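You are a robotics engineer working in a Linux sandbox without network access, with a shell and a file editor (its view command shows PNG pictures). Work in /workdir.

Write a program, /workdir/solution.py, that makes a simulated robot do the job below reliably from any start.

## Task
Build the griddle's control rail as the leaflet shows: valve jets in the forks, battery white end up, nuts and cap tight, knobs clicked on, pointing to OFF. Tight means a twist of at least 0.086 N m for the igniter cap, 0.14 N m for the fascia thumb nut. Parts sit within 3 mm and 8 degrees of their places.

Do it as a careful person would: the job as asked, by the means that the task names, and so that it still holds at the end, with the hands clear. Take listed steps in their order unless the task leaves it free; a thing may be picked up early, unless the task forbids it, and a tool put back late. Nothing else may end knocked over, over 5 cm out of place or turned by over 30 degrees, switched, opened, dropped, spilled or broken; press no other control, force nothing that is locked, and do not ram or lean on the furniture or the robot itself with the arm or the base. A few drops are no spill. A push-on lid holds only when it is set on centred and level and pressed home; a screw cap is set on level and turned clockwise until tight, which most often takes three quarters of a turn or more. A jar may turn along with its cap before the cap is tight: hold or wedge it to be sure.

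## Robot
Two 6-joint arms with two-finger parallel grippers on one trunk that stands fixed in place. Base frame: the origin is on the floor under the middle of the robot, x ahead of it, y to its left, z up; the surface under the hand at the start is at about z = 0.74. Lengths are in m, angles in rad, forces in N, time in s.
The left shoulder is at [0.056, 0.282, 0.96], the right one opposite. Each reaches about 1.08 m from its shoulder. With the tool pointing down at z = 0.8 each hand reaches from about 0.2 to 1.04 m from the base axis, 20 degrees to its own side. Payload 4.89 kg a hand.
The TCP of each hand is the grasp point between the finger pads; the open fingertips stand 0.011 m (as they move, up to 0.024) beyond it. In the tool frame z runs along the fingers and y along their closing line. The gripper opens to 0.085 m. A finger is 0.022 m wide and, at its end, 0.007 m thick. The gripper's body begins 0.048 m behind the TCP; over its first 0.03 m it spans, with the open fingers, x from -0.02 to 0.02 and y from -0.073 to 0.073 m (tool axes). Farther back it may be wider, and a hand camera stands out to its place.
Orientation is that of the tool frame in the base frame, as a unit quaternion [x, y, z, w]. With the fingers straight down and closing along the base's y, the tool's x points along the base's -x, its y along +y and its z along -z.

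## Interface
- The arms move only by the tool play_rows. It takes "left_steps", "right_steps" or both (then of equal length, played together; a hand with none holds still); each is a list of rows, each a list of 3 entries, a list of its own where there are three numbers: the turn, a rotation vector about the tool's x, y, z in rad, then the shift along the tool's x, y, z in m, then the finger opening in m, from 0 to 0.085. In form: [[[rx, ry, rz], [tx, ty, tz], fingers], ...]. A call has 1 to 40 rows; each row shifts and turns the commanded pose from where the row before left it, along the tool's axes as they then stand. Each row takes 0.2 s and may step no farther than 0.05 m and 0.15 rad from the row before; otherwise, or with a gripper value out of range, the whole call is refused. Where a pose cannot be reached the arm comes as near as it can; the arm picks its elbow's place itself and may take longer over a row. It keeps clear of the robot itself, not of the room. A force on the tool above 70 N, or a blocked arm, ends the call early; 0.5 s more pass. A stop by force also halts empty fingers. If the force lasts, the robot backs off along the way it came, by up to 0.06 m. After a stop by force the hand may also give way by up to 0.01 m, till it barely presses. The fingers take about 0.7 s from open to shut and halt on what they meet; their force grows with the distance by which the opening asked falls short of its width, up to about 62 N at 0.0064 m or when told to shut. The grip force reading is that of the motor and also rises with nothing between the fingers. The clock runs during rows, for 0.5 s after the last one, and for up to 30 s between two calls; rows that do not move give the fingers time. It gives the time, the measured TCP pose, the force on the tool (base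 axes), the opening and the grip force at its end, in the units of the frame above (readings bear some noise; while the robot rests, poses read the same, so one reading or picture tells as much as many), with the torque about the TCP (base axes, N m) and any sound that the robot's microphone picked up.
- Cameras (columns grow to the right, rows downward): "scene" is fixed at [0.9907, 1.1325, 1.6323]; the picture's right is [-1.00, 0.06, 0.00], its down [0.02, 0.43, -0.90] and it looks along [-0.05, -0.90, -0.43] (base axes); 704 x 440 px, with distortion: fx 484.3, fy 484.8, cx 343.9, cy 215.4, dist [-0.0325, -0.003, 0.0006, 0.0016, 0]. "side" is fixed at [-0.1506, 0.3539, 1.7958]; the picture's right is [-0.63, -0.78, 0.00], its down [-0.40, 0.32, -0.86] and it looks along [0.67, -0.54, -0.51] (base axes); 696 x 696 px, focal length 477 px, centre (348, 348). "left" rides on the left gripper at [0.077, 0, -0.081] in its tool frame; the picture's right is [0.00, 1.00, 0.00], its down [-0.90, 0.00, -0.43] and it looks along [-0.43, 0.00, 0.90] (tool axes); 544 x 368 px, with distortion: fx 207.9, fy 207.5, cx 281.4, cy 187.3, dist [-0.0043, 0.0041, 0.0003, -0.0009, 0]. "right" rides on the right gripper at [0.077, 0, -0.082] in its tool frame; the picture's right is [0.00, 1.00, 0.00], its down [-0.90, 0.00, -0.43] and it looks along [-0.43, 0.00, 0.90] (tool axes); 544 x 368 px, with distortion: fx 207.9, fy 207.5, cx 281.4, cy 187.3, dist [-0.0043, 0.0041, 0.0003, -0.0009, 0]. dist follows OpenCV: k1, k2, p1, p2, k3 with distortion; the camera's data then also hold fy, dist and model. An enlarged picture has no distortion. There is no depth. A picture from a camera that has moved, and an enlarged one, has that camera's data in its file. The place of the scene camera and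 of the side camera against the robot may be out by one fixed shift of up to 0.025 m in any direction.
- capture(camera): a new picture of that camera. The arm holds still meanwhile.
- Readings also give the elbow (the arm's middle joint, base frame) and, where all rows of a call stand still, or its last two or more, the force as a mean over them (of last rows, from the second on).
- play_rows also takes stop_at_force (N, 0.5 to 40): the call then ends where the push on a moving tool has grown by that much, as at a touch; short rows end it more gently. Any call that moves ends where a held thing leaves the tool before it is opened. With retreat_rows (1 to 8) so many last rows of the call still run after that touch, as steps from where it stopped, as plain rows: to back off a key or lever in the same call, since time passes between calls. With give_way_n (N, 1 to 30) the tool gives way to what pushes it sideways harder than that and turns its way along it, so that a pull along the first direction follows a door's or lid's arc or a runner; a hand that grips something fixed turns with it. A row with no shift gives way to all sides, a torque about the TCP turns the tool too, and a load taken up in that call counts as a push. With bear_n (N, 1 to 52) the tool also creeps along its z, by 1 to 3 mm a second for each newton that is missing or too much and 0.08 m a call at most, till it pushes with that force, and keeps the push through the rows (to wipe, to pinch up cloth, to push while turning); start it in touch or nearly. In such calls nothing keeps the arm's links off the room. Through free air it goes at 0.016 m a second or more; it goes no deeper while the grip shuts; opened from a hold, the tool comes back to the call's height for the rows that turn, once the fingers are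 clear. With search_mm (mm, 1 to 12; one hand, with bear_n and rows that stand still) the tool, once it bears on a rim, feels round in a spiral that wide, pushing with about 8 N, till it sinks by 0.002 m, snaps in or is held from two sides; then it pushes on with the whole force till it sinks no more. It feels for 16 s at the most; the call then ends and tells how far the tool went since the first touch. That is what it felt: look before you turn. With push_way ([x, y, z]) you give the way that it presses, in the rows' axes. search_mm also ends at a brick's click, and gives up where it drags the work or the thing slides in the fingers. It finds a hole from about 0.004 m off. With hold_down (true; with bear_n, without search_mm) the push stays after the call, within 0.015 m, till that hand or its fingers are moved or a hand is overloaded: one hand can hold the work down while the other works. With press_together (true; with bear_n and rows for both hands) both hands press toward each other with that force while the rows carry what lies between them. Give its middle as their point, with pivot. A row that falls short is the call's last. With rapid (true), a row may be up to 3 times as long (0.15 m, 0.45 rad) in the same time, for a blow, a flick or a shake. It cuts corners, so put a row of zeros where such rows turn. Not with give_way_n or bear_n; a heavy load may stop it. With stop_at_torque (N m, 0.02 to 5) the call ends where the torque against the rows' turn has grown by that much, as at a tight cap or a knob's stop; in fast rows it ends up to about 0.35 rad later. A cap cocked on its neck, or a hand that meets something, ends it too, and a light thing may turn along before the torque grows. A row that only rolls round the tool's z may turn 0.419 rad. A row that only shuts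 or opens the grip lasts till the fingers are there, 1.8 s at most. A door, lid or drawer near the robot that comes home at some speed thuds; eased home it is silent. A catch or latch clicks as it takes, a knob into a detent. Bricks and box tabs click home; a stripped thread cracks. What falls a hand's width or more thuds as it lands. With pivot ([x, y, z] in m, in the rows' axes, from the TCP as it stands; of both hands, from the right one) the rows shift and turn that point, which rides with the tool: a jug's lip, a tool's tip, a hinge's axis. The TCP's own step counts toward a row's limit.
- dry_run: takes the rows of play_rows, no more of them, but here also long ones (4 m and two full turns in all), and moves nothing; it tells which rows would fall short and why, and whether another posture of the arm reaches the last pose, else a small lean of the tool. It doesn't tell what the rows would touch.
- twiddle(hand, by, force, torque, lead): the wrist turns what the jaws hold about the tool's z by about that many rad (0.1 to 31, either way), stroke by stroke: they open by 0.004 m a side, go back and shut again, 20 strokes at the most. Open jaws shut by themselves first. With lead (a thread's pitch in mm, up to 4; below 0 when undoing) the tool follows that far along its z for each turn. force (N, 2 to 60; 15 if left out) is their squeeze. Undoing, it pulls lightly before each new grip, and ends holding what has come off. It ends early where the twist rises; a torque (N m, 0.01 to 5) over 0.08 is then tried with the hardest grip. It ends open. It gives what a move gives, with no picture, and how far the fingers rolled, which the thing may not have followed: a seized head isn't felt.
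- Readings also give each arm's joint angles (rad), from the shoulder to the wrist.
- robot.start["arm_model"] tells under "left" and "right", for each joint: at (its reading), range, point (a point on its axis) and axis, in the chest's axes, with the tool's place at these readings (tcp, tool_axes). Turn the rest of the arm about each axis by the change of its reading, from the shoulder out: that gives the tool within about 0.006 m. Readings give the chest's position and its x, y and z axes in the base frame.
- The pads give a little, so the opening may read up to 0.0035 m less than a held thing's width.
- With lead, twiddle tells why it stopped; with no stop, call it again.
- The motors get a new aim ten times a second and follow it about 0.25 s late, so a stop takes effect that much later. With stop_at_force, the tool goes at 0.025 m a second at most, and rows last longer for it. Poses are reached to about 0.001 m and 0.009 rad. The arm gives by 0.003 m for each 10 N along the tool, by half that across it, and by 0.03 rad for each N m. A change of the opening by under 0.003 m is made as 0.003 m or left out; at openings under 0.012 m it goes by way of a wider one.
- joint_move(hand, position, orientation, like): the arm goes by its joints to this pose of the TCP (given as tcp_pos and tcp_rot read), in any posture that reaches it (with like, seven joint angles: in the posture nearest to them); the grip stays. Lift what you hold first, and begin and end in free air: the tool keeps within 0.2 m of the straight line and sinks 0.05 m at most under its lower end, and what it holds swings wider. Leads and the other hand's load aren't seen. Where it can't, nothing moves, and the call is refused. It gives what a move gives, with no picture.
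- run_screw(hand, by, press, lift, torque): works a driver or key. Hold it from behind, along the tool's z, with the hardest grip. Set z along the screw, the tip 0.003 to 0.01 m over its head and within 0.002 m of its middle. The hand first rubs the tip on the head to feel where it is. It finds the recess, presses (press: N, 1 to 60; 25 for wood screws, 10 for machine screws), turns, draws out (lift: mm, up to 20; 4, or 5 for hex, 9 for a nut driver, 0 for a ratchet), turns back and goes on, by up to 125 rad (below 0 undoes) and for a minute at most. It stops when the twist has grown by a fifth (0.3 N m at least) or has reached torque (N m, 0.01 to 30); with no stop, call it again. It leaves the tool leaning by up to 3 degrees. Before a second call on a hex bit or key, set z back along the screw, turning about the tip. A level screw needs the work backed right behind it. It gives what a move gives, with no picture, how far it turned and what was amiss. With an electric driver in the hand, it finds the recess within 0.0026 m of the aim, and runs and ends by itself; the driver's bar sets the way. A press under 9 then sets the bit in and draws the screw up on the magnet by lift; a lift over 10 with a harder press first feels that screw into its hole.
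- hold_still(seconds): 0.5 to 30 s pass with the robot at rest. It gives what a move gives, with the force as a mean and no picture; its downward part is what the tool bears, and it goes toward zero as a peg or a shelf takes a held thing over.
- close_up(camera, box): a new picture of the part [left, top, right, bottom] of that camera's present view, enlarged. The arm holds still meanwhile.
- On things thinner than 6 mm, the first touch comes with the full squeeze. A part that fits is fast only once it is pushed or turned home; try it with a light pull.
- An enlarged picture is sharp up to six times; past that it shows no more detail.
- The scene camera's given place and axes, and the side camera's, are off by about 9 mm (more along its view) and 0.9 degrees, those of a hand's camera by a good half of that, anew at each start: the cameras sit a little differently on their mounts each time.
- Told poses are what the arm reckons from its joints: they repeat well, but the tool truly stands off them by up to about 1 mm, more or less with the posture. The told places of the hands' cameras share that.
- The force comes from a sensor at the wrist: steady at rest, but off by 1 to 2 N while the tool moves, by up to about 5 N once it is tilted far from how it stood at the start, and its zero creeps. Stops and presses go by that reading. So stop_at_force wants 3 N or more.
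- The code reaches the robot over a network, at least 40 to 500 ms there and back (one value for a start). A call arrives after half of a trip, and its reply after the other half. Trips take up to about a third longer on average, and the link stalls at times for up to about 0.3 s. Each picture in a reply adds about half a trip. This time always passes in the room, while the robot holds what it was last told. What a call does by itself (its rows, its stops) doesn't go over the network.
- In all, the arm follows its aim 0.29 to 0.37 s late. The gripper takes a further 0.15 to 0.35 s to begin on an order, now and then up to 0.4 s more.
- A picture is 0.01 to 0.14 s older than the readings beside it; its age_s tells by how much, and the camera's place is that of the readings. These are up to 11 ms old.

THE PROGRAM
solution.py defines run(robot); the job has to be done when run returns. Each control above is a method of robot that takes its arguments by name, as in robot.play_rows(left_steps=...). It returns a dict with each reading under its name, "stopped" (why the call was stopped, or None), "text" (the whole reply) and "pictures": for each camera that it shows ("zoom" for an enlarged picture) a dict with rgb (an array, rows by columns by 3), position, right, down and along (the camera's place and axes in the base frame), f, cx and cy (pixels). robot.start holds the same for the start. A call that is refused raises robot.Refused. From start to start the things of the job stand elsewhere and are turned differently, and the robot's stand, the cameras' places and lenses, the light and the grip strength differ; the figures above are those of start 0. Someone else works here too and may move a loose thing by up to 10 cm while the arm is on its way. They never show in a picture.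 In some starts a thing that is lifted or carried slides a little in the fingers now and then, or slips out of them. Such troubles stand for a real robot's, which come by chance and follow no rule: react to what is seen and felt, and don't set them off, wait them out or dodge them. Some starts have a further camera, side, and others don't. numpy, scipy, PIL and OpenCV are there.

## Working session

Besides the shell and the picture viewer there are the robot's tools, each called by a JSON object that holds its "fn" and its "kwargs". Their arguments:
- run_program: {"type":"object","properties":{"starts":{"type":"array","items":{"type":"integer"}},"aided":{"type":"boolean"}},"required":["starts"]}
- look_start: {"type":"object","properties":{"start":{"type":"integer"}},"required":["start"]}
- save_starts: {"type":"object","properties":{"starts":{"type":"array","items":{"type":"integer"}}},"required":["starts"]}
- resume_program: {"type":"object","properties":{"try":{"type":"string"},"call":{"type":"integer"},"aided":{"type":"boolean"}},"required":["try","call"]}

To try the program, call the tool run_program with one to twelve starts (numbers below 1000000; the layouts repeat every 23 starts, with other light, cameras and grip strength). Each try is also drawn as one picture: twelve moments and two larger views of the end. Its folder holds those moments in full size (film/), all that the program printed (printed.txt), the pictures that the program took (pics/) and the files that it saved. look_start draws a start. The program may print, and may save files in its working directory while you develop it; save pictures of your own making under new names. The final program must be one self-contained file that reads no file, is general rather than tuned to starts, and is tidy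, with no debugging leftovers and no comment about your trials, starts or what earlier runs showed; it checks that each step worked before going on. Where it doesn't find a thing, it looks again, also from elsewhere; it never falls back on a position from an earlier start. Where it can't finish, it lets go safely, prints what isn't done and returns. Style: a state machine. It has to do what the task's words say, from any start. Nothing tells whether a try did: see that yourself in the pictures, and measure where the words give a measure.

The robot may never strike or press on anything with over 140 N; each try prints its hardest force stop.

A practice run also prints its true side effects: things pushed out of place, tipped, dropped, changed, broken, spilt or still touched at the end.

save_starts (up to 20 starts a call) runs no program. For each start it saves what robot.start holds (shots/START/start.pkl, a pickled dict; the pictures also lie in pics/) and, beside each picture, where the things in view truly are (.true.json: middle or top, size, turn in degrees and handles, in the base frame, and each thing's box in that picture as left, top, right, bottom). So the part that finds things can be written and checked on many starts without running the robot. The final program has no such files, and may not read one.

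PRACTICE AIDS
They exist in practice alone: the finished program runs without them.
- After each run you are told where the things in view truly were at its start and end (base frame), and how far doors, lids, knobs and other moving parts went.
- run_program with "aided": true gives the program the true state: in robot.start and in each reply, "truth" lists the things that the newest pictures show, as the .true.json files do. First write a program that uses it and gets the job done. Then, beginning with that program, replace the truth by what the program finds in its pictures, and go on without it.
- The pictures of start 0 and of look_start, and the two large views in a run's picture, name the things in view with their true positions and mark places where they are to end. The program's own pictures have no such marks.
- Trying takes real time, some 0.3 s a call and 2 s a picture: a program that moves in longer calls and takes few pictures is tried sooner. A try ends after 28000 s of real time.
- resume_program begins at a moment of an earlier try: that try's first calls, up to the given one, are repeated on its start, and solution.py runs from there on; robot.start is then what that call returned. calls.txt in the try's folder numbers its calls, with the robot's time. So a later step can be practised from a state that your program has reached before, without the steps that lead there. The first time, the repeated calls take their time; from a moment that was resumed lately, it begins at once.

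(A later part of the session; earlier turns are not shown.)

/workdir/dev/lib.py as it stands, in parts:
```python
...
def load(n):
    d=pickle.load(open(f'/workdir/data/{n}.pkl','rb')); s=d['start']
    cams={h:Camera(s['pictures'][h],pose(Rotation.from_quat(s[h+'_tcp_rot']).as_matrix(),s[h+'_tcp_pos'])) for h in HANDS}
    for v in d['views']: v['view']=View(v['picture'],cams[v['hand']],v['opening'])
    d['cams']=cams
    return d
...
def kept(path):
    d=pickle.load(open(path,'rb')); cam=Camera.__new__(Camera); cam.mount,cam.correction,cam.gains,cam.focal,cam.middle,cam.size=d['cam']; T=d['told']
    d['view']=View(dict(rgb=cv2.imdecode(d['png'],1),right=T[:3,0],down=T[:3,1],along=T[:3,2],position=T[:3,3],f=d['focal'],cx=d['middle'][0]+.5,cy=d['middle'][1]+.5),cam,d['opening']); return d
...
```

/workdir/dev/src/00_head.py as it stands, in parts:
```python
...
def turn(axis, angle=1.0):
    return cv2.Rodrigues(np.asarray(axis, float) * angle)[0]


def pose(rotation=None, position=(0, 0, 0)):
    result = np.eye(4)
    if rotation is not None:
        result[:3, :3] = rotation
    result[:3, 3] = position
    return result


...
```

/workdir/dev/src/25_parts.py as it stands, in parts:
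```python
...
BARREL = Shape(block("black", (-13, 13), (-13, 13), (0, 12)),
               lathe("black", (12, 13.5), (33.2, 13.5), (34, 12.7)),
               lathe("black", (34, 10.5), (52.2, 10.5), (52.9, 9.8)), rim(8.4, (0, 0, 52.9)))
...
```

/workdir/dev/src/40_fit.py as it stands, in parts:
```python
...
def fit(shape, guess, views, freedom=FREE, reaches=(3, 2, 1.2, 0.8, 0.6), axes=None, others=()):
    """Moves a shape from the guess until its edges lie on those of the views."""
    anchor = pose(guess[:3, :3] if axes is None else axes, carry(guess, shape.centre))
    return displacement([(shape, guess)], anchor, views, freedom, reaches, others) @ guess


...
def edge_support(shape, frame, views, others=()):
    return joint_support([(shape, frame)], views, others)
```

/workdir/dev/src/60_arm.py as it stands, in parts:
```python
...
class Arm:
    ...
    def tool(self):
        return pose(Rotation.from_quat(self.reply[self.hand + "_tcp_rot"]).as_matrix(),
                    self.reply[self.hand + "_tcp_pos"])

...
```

```bash
cd /workdir/dev && cat src/40_fit.py && cat > _u.py <<'E'
from lib import *
import glob
for path in sorted(glob.glob('/workdir/runs/02[023]_*/hold_*.pk')):
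    d=pickle.load(open(path,'rb'))
    if d['kind']!='barrel': continue
    d=kept(path); v=d['view']; f=fit(BARREL,v.tool@d['frame'],[v],np.array([0.01,0.006,0.001,0.003,0.0006,0.003]),axes=v.tool[:3,:3])
    s=[edge_support(BARREL,f@pose(turn(Z,a)),[v]) for a in np.radians(np.arange(-45,45,5))]
    print(path[14:], np.arange(-45,45,5)[np.argmax(s)], (100*np.array(s)).round().astype(int))
E
python3 _u.py
```

```text
# --------------------------------------------------------------------------
# Fitting shapes to the edges in pictures
# --------------------------------------------------------------------------

FAINT_EDGE = 0.012


@dataclass
class Edges:
    """A shape's edge samples in one view, and where the picture's edges lie across them."""
    view: View
    points: np.ndarray
    pixels: np.ndarray
    normals: np.ndarray
    scale: np.ndarray
    outline: np.ndarray
    offsets: np.ndarray = None
    strengths: np.ndarray = None

    @classmethod
    def of(cls, shape, frame, view, others=()):
        index, outline = shape.seen_edges(carry(inverse(frame), view.eye))
        points = carry(frame, shape.edge_points[index])
        pixels, depth = view.project(points)
        runs = view.project(points + MM * shape.tangents[index] @ frame[:3, :3].T)[0] - pixels
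        lengths = np.linalg.norm(runs, axis=1)
        scale = view.focal / depth
        kept = view.shows(points, others=others) & (lengths > 0.3 * MM * scale)
        normals = runs[kept, ::-1] * [1, -1] / lengths[kept, None]
        return cls(view, points[kept], pixels[kept], normals, scale[kept], outline[kept])

    def seek(self, reach, shift=(0, 0)):
        """Finds the likeliest edge within reach of each sample."""
        self.offsets, self.strengths = np.zeros((2, len(self.points)))
        if not len(self.points):
            return self
        span = max(reach * self.scale.mean(), 1.5)
        step = max(0.7, span / 10)
        steps = step * np.arange(-int(span / step) - 3, int(span / step) + 4)
        across = (self.pixels + shift)[:, None] + steps[:, None] * self.normals[:, None]
        along = (self.normals[:, ::-1] * [1, -1])[:, None] * max(1.0, 0.3 * MM * self.scale.mean())
        profile = sum(View.sample(self.view.tones, across + side * along) for side in (-1, 0, 1)) / 3
        slope = np.linalg.norm(profile[:, 2:] - profile[:, :-2], axis=2) / (2 * min(step, 1.2) * np.sqrt(3))
        before, here, after = slope[:, :-2], slope[:, 1:-1], slope[:, 2:]
        worth = np.where((here >= before) & (here > after) & (here > FAINT_EDGE),
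                         np.sqrt(here) * np.exp(-(steps[2:-2] / span) ** 2), 0)
        rows, best = np.arange(len(worth)), worth.argmax(axis=1)
        before, here, after = before[rows, best], here[rows, best], after[rows, best]
        fine = 0.5 * (before - after) / np.minimum(before - 2 * here + after, -1e-9)
        self.offsets = steps[2:-2][best] + step * np.clip(fine, -0.5, 0.5) + self.normals @ shift
        self.strengths = np.where(worth[rows, best] > 0, here / (here + 3 * FAINT_EDGE), 0)
        return self

    def weights(self, spread):
        """Robust weights, given how far off a true edge may still be."""
        sigma = np.hypot(0.5, spread * self.scale)
        return self.strengths / (sigma ** 2 * (1 + (self.offsets / sigma) ** 2) ** 2)

    def rates(self, frame):
        """How the offsets follow a turn and a shift of the shape, about and along a frame's axes."""
        camera = self.view.frame
        slope = (self.pixels - self.view.middle) / self.view.focal
        pull = np.column_stack([self.normals, -np.sum(self.normals * slope, axis=1)]) * self.scale[:, None]
        pull = pull @ camera[:3, :3].T @ frame[:3, :3]
        return np.hstack([np.cross(carry(inverse(frame), self.points), pull), pull])

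    def support(self):
        """For each sample, how well an edge bears it out, from 0 to 1."""
        sigma = np.hypot(0.9, 0.3 * MM * self.scale)
        return np.minimum(1, 1.6 * self.strengths) * np.exp(-0.5 * (self.offsets / sigma) ** 2)


def edges_of(bodies, views, others):
    return [Edges.of(*body, view, [*others, *bodies[:index], *bodies[index + 1:]])
            for index, body in enumerate(bodies) for view in views]


def moved(bodies, motion):
    return [(shape, motion @ frame) for shape, frame in bodies]


def twisted(twist):
    return pose(turn(twist[:3]), twist[3:])


def slack(tilt, yaw, across, height):
    """How far a pose may be from its guess: radians about, and metres along, the axes of its frame."""
    return np.array([tilt, tilt, yaw, across, across, height])


FREE = slack(0.5, 0.5, 0.02, 0.02)
EDGE_TRUST = 0.1


def robust_step(terms, so_far, spreads, reach):
    """The change of some unknowns that best closes the offsets of edges, each given with its rates.

    The unknowns, which have changed so far already, are held to their spreads.
    """
    total = np.zeros(len(spreads))
    for share in (1.0, 0.55, 0.3):
        matrix, vector = np.diag(spreads ** -2.0), -(so_far + total) / spreads ** 2
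        for match, rates in terms:
            weighted = rates.T * EDGE_TRUST * match.weights(share * reach * MM)
            matrix, vector = matrix + weighted @ rates, vector + weighted @ match.offsets
        change = np.linalg.solve(matrix, vector)
        total += change
        for match, rates in terms:
            match.offsets = match.offsets - rates @ change
    return total


def displacement(bodies, anchor, views, freedom, reaches, others=()):
    """The one motion, about an anchor, that brings the edges of shapes at their poses onto those of the views.

    Reaches are in millimetres.
    """
    twist, motion = np.zeros(6), np.eye(4)
    for reach in reaches:
        matches = [match.seek(reach * MM) for match in edges_of(moved(bodies, motion), views, others)]
        pivot = shifted(anchor, anchor[:3, :3] @ twist[3:])
        twist = twist + robust_step([(match, match.rates(pivot)) for match in matches], twist, freedom, reach)
        motion = anchor @ twisted(twist) @ inverse(anchor)
    return motion


def fit(shape, guess, views, freedom=FREE, reaches=(3, 2, 1.2, 0.8, 0.6), axes=None, others=()):
    """Moves a shape from the guess until its edges lie on those of the views."""
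    anchor = pose(guess[:3, :3] if axes is None else axes, carry(guess, shape.centre))
    return displacement([(shape, guess)], anchor, views, freedom, reaches, others) @ guess


def joint_support(bodies, views, others=()):
    """The share of the edges of shapes at their poses that the views bear out; outlines count double."""
    matches = [match.seek(0.7 * MM) for match in edges_of(bodies, views, others)]
    weights = np.concatenate([1.0 + match.outline for match in matches])
    return float(np.concatenate([match.support() for match in matches]) @ weights / max(weights.sum(), 30))


def edge_support(shape, frame, views, others=()):
    return joint_support([(shape, frame)], views, others)

020_start4/hold_112.pk 0 [67 66 67 66 66 68 67 67 68 79 67 67 67 66 66 66 66 67]
020_start4/hold_127.pk 0 [68 68 67 68 68 68 68 71 74 79 75 72 70 70 69 69 69 68]
020_start5/hold_104.pk 0 [68 68 69 68 68 70 69 72 76 83 76 73 72 71 71 70 70 69]
020_start6/hold_105.pk 0 [64 65 65 64 64 66 66 68 73 78 71 69 66 66 66 65 65 65]
020_start7/hold_105.pk 0 [61 61 62 61 62 63 62 64 69 72 69 66 64 62 63 61 61 62]
020_start8/hold_101.pk 0 [70 70 70 72 71 72 71 72 77 84 78 74 72 72 71 71 71 70]
020_start8/hold_107.pk 0 [76 77 77 76 80 78 77 78 79 84 80 78 77 78 78 77 78 77]
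020_start9/hold_105.pk 0 [67 68 66 67 67 67 69 71 74 81 75 71 69 70 67 68 68 68]
022_start10/hold_104.pk 0 [58 59 57 59 59 58 59 60 62 74 62 59 59 58 58 58 58 58]
022_start10/hold_120.pk 0 [50 51 49 51 51 52 53 53 55 58 56 54 52 52 52 52 51 51]
022_start11/hold_110.pk -5 [66 66 67 65 67 67 68 73 79 74 71 70 69 69 69 69 68 67]
022_start12/hold_104.pk 0 [63 64 65 64 65 65 66 67 73 80 73 69 66 66 66 65 65 64]
022_start13/hold_104.pk 0 [67 68 68 67 68 69 68 70 72 78 72 70 68 68 68 67 68 68]
022_start14/hold_100.pk 0 [59 59 59 59 60 60 60 63 67 71 66 63 61 60 59 60 60 58]
022_start15/hold_124.pk 0 [69 69 70 68 69 69 69 69 71 82 70 68 68 68 68 69 69 70]
022_start15/hold_140.pk 0 [70 70 70 71 71 72 72 75 78 86 79 75 75 74 73 72 72 71]
023_start17/hold_104.pk 0 [69 70 68 68 69 68 68 69 70 81 71 67 67 68 68 68 69 69]
023_start17/hold_119.pk 0 [67 67 67 68 67 69 69 71 76 82 74 72 70 70 69 69 67 67]
023_start18/hold_104.pk 0 [71 71 70 69 71 70 70 71 73 83 71 70 70 69 71 69 70 71]
023_start18/hold_119.pk 0 [68 69 71 67 69 72 68 72 76 81 76 74 71 72 72 69 69 70]
023_start19/hold_105.pk 0 [64 64 65 64 64 65 65 67 71 77 71 69 66 65 66 65 64 64]
023_start20/hold_104.pk 0 [76 76 76 75 74 75 73 73 75 86 76 75 76 73 76 76 76 76]
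023_start21/hold_104.pk -40 [73 79 74 71 71 71 70 70 70 69 70 70 69 69 70 70 70 72]
023_start21/hold_119.pk -40 [72 78 73 68 69 69 69 68 69 70 69 69 70 69 70 70 70 70]
023_start21/hold_125.pk -40 [78 83 78 77 78 77 75 78 77 76 76 77 77 78 78 77 77 77]
023_start21/hold_128.pk -40 [77 84 77 76 76 76 75 76 76 77 77 77 77 78 78 77 77 77]
023_start21/hold_132.pk -40 [73 82 73 70 70 70 68 70 70 70 71 71 70 72 72 71 72 72]
023_start21/hold_138.pk -40 [76 82 77 76 76 76 75 76 77 74 78 76 76 78 77 75 76 76]
023_start21/hold_141.pk -40 [77 83 77 77 77 76 76 75 75 77 77 77 77 79 77 77 76 77]
023_start21/hold_145.pk -40 [73 80 74 70 70 71 69 68 69 70 70 70 71 70 71 71 70 71]
023_start21/hold_151.pk -40 [77 83 78 76 78 77 76 77 76 76 79 77 78 79 78 77 78 76]
023_start21/hold_154.pk -35 [77 78 81 77 78 78 77 75 76 75 77 77 76 76 78 78 77 78]
023_start21/hold_190.pk 0 [70 70 69 69 69 70 70 72 75 83 78 73 72 71 70 70 69 69]
023_start22/hold_104.pk 0 [66 66 68 66 68 68 67 70 72 77 72 71 68 68 69 67 69 68]
023_start39/hold_106.pk 0 [66 65 64 66 65 66 67 69 71 78 73 69 69 69 67 68 67 65]
```

```bash
cd /workdir/dev && cat ed.py && cat _n.py && cat src/45_rail.py src/30_camera.py
```

```text
def sub(f,a,b,n=1):
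    f='/workdir/dev/src/'+f
    s=open(f).read(); assert s.count(a)>=1,(f,a); assert n==0 or s.count(a)==n,(f,a,s.count(a)); open(f,'w').write(s.replace(a,b))
def between(f,a,b):
    s=open('/workdir/dev/src/'+f).read(); i=s.index(a); j=s.index(b,i) if b else len(s); return s[i:j]
def rep(f,a,b,new): sub(f,between(f,a,b),new)
exec(open('_m.py').read().split("if __name__=='__main__'")[0])
for n in map(int,sys.argv[1:]):
    crew=synth(n); bench=crew.bench; out=f'{n}:'; t0=time.time(); worst=0
    for k in KINDS.values():
        for step in range(16):
            if not bench.open_seats(k) or not any(p.kind is k for p in bench.loose): break
            t=time.time()
            try: m=plan_step(crew,k)
            except Setback as e:
                out+=f' FAIL({k.name} {[describe(p) for p in bench.loose if p.kind is k]})'; bench.loose=[p for p in bench.loose if p.kind is not k]; bench.fitted+=[Part(k,s) for s in bench.open_seats(k)]; break
            finally: worst=max(worst,time.time()-t)
            if isinstance(m,Haul): out+=' HAUL'; m.part.frame=m.target; continue
            l=np.degrees([lean_of(m.part.frame@m.grip.tool),lean_of(m.target@m.grip.tool)]).round().astype(int)
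            out+=f" {m.part.kind.name[:3]}{m.arm.hand[0].upper()}{'' if m.final else '>'}{f'({l[0]},{l[1]})' if l.any() else ''}{'' if m.margin==MARGINS[0] else '!'}"
            m.part.frame=m.target
            if m.final: bench.loose.remove(m.part); bench.fitted.append(m.part)
    print(out,f'| {time.time()-t0:.0f}s worst {worst:.0f}s',flush=True)

# --------------------------------------------------------------------------
# Finding the board and the rail, and measuring the cameras against them
# --------------------------------------------------------------------------

class Grid:
    """A level grid over the bench, on which pictures are laid side by side."""

    def __init__(self, frame, x_span, y_span, pitch):
        self.pitch = pitch
        self.local = np.stack(np.meshgrid(np.arange(*x_span, pitch), np.arange(*y_span, pitch), [0.0],
                                          indexing="ij"), axis=-1)[:, :, 0]
        self.points = carry(frame, self.local)

    def lay(self, view, image):
        """An image of the view, of any size, as it falls on the grid, and the cells that it shows."""
        pixels, _ = view.project(self.points)
        inside = np.all((pixels > 1) & (pixels < view.size - 2), axis=-1)
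        hidden = View.sample(cv2.dilate(view.outlines(view.blockers), np.ones((9, 9), np.uint8)), pixels)
        return View.sample(image, (pixels + 0.5) * image.shape[1] / view.size[0] - 0.5), inside & (hidden == 0)

    def mosaic(self, views, images):
        laid = [self.lay(view, image.astype(np.float32)) for view, image in zip(views, images)]
        return sum(image * shown for image, shown in laid) / np.maximum(sum(shown for _, shown in laid), 1)

    def best_fit(self, image, pattern, reach, yaws):
        """The match and the pose at which a pattern, a function of its own x and y, fits an image on the grid best."""
        half = int(reach / self.pitch)
        x, y = np.mgrid[-half:half + 1, -half:half + 1] * self.pitch
        best = -np.inf, None
        for yaw in yaws:
            kernel = pattern(x * np.cos(yaw) + y * np.sin(yaw), y * np.cos(yaw) - x * np.sin(yaw)).astype(np.float32)
            match = cv2.filter2D(image.astype(np.float32), -1, kernel / np.abs(kernel).sum(),
                                 borderType=cv2.BORDER_CONSTANT)
            if match.max() > best[0]:
                best = float(match.max()), pose(turn(Z, yaw), self.points.reshape(-1, 3)[match.argmax()])
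        return best


def disc(radius):
    size = 2 * max(1, int(round(radius))) + 1
    return cv2.getStructuringElement(cv2.MORPH_ELLIPSE, (size, size))


def within(x, y, spans, margin=0.0):
    (x_low, x_high), (y_low, y_high) = np.array(spans) * MM
    return (x > x_low - margin) & (x < x_high + margin) & (y > y_low - margin) & (y < y_high + margin)


def off_sockets(x, y):
    return np.min([np.hypot(x, y - socket * MM) for socket in SOCKETS], axis=0)


def find_board(views, table):
    """The board's rough pose. It is a grey oblong on warmer wood."""
    grid = Grid(pose(None, (0, 0, table + BOARD_HEIGHT)), (0.4, 1.25), (-0.9, 0.9), 0.005)
    colours = {view: colours_of(view.rgb) for view in views}
    coolest = {}
    for camera in {view.camera for view in views}:
        laid = [grid.lay(view, colours[view]) for view in views if view.camera is camera]
        lit = np.concatenate([image[shown & (image[..., 2] > -0.4)] for image, shown in laid])
        coolest[camera] = np.percentile(lit[:, 0] - lit[:, 1], 10)
    grey = [np.clip(1.5 - (colours[view] @ [1, -1, 0] - coolest[view.camera]) / 0.16, -1, 1) for view in views]
    match, frame = grid.best_fit(
        grid.mosaic(views, grey),
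        lambda x, y: 2.0 * within(x, y, BOARD_SPAN) - within(x, y, BOARD_SPAN, 0.04) - within(x, y, BOARD_SPAN, -0.04),
        0.52, np.radians(np.arange(-30, 31, 2)))
    if match < 0.4:
        raise Setback("the board was not found")
    return frame


def balance(camera, views, board):
    """Sets a camera's gains so that the board looks neutral."""
    grid = Grid(board, *np.array(BOARD_SPAN) * 0.9 * MM, 0.005)
    laid = [grid.lay(view, view.rgb) for view in views if view.camera is camera]
    camera.gains = BOARD_GREY / np.median(np.concatenate([rgb[shown] for rgb, shown in laid]), axis=0)


def find_bar(views, board):
    """The bare rail's rough pose, by its long dark bar with the four brass sockets."""
    top, spans = 45 * MM, ((-16, 16), (-210, 210))
    grid = Grid(shifted(board, top * Z), (-0.2, 0.22), (-0.45, 0.45), 0.003)
    colours = [colours_of(view.balanced()) for view in views]
    dark = grid.mosaic(views, [np.clip(-image[..., 2] / 0.3, 0, 1) for image in colours])
    warm = grid.mosaic(views, [np.clip(image @ [1, -1, 0] / 0.4 - 0.2, 0, 1) for image in colours])
    brass = cv2.morphologyEx(warm, cv2.MORPH_TOPHAT, disc(6))

    def pattern(x, y):
        bar, around = within(x, y, spans) - 2.5 * (off_sockets(x, y) < 0.012), within(x, y, spans, 0.015)
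        return bar - around * bar.sum() / around.sum()

    match, frame = grid.best_fit(dark - 2 * brass, pattern, 0.24, np.radians(np.arange(-50, 51, 1)))
    trace("bar", match, tw(np.eye(4), frame))  #dev
    if match < 0.12:
        raise Setback("the rail was not found")
    return shifted(frame, -top * Z)


MOUNT_SLACK = slack(0.012, 0.012, 0.005, 0.008)
RAIL_SLACK = slack(0.001, 0.03, 0.02, 0.01)
LEVEL_MOTIONS = [2, 3, 4]


def calibrate(board, rail, views, reaches):
    """Refines the poses of the board and the rail and the mounts of the views' cameras together.

    The unknowns are a twist of the rail with the board, a level one of the board alone, and one for each camera.
    """
    cameras = list(dict.fromkeys(view.camera for view in views))
    spreads = np.concatenate([RAIL_SLACK, RAIL_SLACK[LEVEL_MOTIONS]] + [MOUNT_SLACK] * len(cameras))
    for reach in reaches:
        terms = []
        for view, (shape, frame) in itertools.product(views, ((RAIL, rail), (MAT, board))):
            match = Edges.of(shape, frame, view, [(RAIL, rail)] * (shape is MAT)).seek(reach * MM)
            rates = [match.rates(rail), match.rates(board)[:, LEVEL_MOTIONS] * (shape is MAT)]
            rates += [-match.rates(view.frame) * (camera is view.camera) for camera in cameras]
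            terms.append((match, np.hstack(rates)))
        so_far = np.concatenate([turn_between(np.eye(4), rail) * [1, 1, 0], np.zeros(6)] + [
            np.r_[turn_between(np.eye(4), camera.correction), camera.correction[:3, 3]] for camera in cameras])
        change = robust_step(terms, so_far, spreads, reach)
        board = rail @ twisted(change[:6]) @ inverse(rail) @ board @ twisted(np.r_[0, 0, change[6:9], 0])
        rail = rail @ twisted(change[:6])
        for camera, twist in zip(cameras, change[9:].reshape(-1, 6)):
            camera.correction = camera.correction @ twisted(twist)
    return board, rail


def measure_camera(board, rail, views):
    """Calibrates one camera. Only the views of a leaning tool tell its depth along the tool from the rail's height."""
    camera = views[0].camera
    leaning = [view for view in views if view.tool[2, 2] > -0.99]
    board, rail = calibrate(board, rail, [view for view in views if view not in leaning], (12, 9, 6, 4, 3, 2, 1.3, 1))
    level = camera.correction

    def sink(depth):
        camera.correction = shifted(level, depth * camera.mount[2, :3])
        return shifted(board, -depth * Z), shifted(rail, -depth * Z)

    depth = max(np.arange(-24, 25) * MM, key=lambda depth: edge_support(RAIL, sink(depth)[1], leaning))
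    return calibrate(*sink(depth), views, (2, 1.5, 1, 0.8, 0.6, 0.6))


# --------------------------------------------------------------------------
# Cameras
# --------------------------------------------------------------------------

def told_pose(picture):
    axes = np.array([picture["right"], picture["down"], picture["along"]], float).T
    return pose(Rotation.from_matrix(axes).as_matrix(), picture["position"])


class Camera:
    """A hand's camera, with the measured correction of its mount and the gains that undo its colour cast."""

    def __init__(self, picture, tool):
        self.mount = inverse(tool) @ told_pose(picture)
        self.correction, self.gains = np.eye(4), np.ones(3)
        self.focal, self.middle = picture["f"], np.array([picture["cx"], picture["cy"]])
        self.size = np.array(picture["rgb"].shape[1::-1])

    def box_round(self, tool, points):
        """The part of the camera's view that holds the points."""
        local = carry(inverse(tool @ self.mount @ self.correction), points)
        pixels = np.clip(self.middle + self.focal * local[:, :2] / np.maximum(local[:, 2:], 0.02), 0, self.size)
        half = max(np.max(np.ptp(pixels, axis=0) / self.size), 1 / 6) * self.size / 2
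        middle = np.clip((pixels.min(axis=0) + pixels.max(axis=0)) / 2, half, self.size - half)
        return np.round(np.concatenate([middle - half, middle + half])).astype(int).tolist()

    def tool_for(self, centre, distance, heading, slant, lean=0.0):
        """The tool pose from which the camera sees a point at that distance, heading and angle off the vertical."""
        rotation = turn(Z, heading) @ TOOL_DOWN @ turn(Y, -lean)
        sight = turn(Z, heading) @ [np.sin(slant), 0, -np.cos(slant)]
        return pose(rotation, centre - distance * sight - rotation @ self.mount[:3, 3])


class View:
    """One undistorted picture with the place it was taken from."""

    def __init__(self, picture, camera, opening):
        self.rgb = np.ascontiguousarray(picture["rgb"])
        self.camera, self.opening = camera, opening
        self.told = told_pose(picture)
        self.tool = self.told @ inverse(camera.mount)
        self.focal = float(picture["f"])
        self.middle = np.array([picture["cx"], picture["cy"]]) - 0.5
        self.size = np.array(self.rgb.shape[1::-1])
        self.tones = cv2.GaussianBlur(np.log(self.rgb.astype(np.float32) + BLACK_LEVEL), (0, 0), 0.7)
        self.blockers = [(gripper_shape(opening, fingers_only=True), self.tool)]

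    @property
    def frame(self):
        return self.told @ self.camera.correction

    @property
    def eye(self):
        return self.frame[:3, 3]

    def project(self, points):
        """Pixels and depths of points in the base frame."""
        local = carry(inverse(self.frame), points)
        depth = np.maximum(local[..., 2], 1e-3)
        return self.middle + self.focal * local[..., :2] / depth[..., None], depth

    def on_level(self, pixels, level):
        """Where the pixels' lines of sight meet a level plane."""
        pixels = np.asarray(pixels, float)
        rays = np.concatenate([(pixels - self.middle) / self.focal, np.ones(pixels.shape[:-1] + (1,))], axis=-1)
        rays = rays @ self.frame[:3, :3].T
        return self.eye + rays * (level - self.eye[2]) / np.minimum(rays[..., 2:], -1e-3)

    def shows(self, points, border=3, others=()):
        """Whether points lie in the picture and behind neither the gripper nor other things."""
        pixels, _ = self.project(points)
        shown = np.all((pixels > border) & (pixels < self.size - 1 - border), axis=1)
        for shape, frame in [*self.blockers, *others]:
            back = inverse(frame)
            shown[shown] = ~shape.hides(carry(back, points[shown]), carry(back, self.eye))
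        return shown

    def balanced(self):
        """The picture without colour cast, at an even exposure."""
        rgb = (self.rgb * self.camera.gains).astype(np.float32)
        return rgb * (BOARD_GREY / max(np.percentile(rgb[::3, ::3, 1], 65), 1.0))

    def outlines(self, things, zoom=1.0):
        """A mask of the pixels that shapes at their poses cover."""
        mask = np.zeros(np.round(self.size[::-1] * zoom).astype(int), np.uint8)
        for shape, frame in things:
            for solid in shape.solids:
                pixels, depth = self.project(carry(frame, solid.corners))
                if depth.min() > 0.01:
                    corners = np.clip((pixels + 0.5) * zoom - 0.5, -4000, 4000)
                    cv2.fillConvexPoly(mask, cv2.convexHull(np.round(corners * 4).astype(np.int32)), 1, shift=2)
        return mask

    @staticmethod
    def sample(image, pixels):
        pixels = np.asarray(pixels, np.float32)
        grid = pixels if pixels.ndim == 3 else pixels[None]
        values = cv2.remap(image, grid[..., 0], grid[..., 1], cv2.INTER_LINEAR, borderMode=cv2.BORDER_REPLICATE)
        return values if pixels.ndim == 3 else values[0]
```

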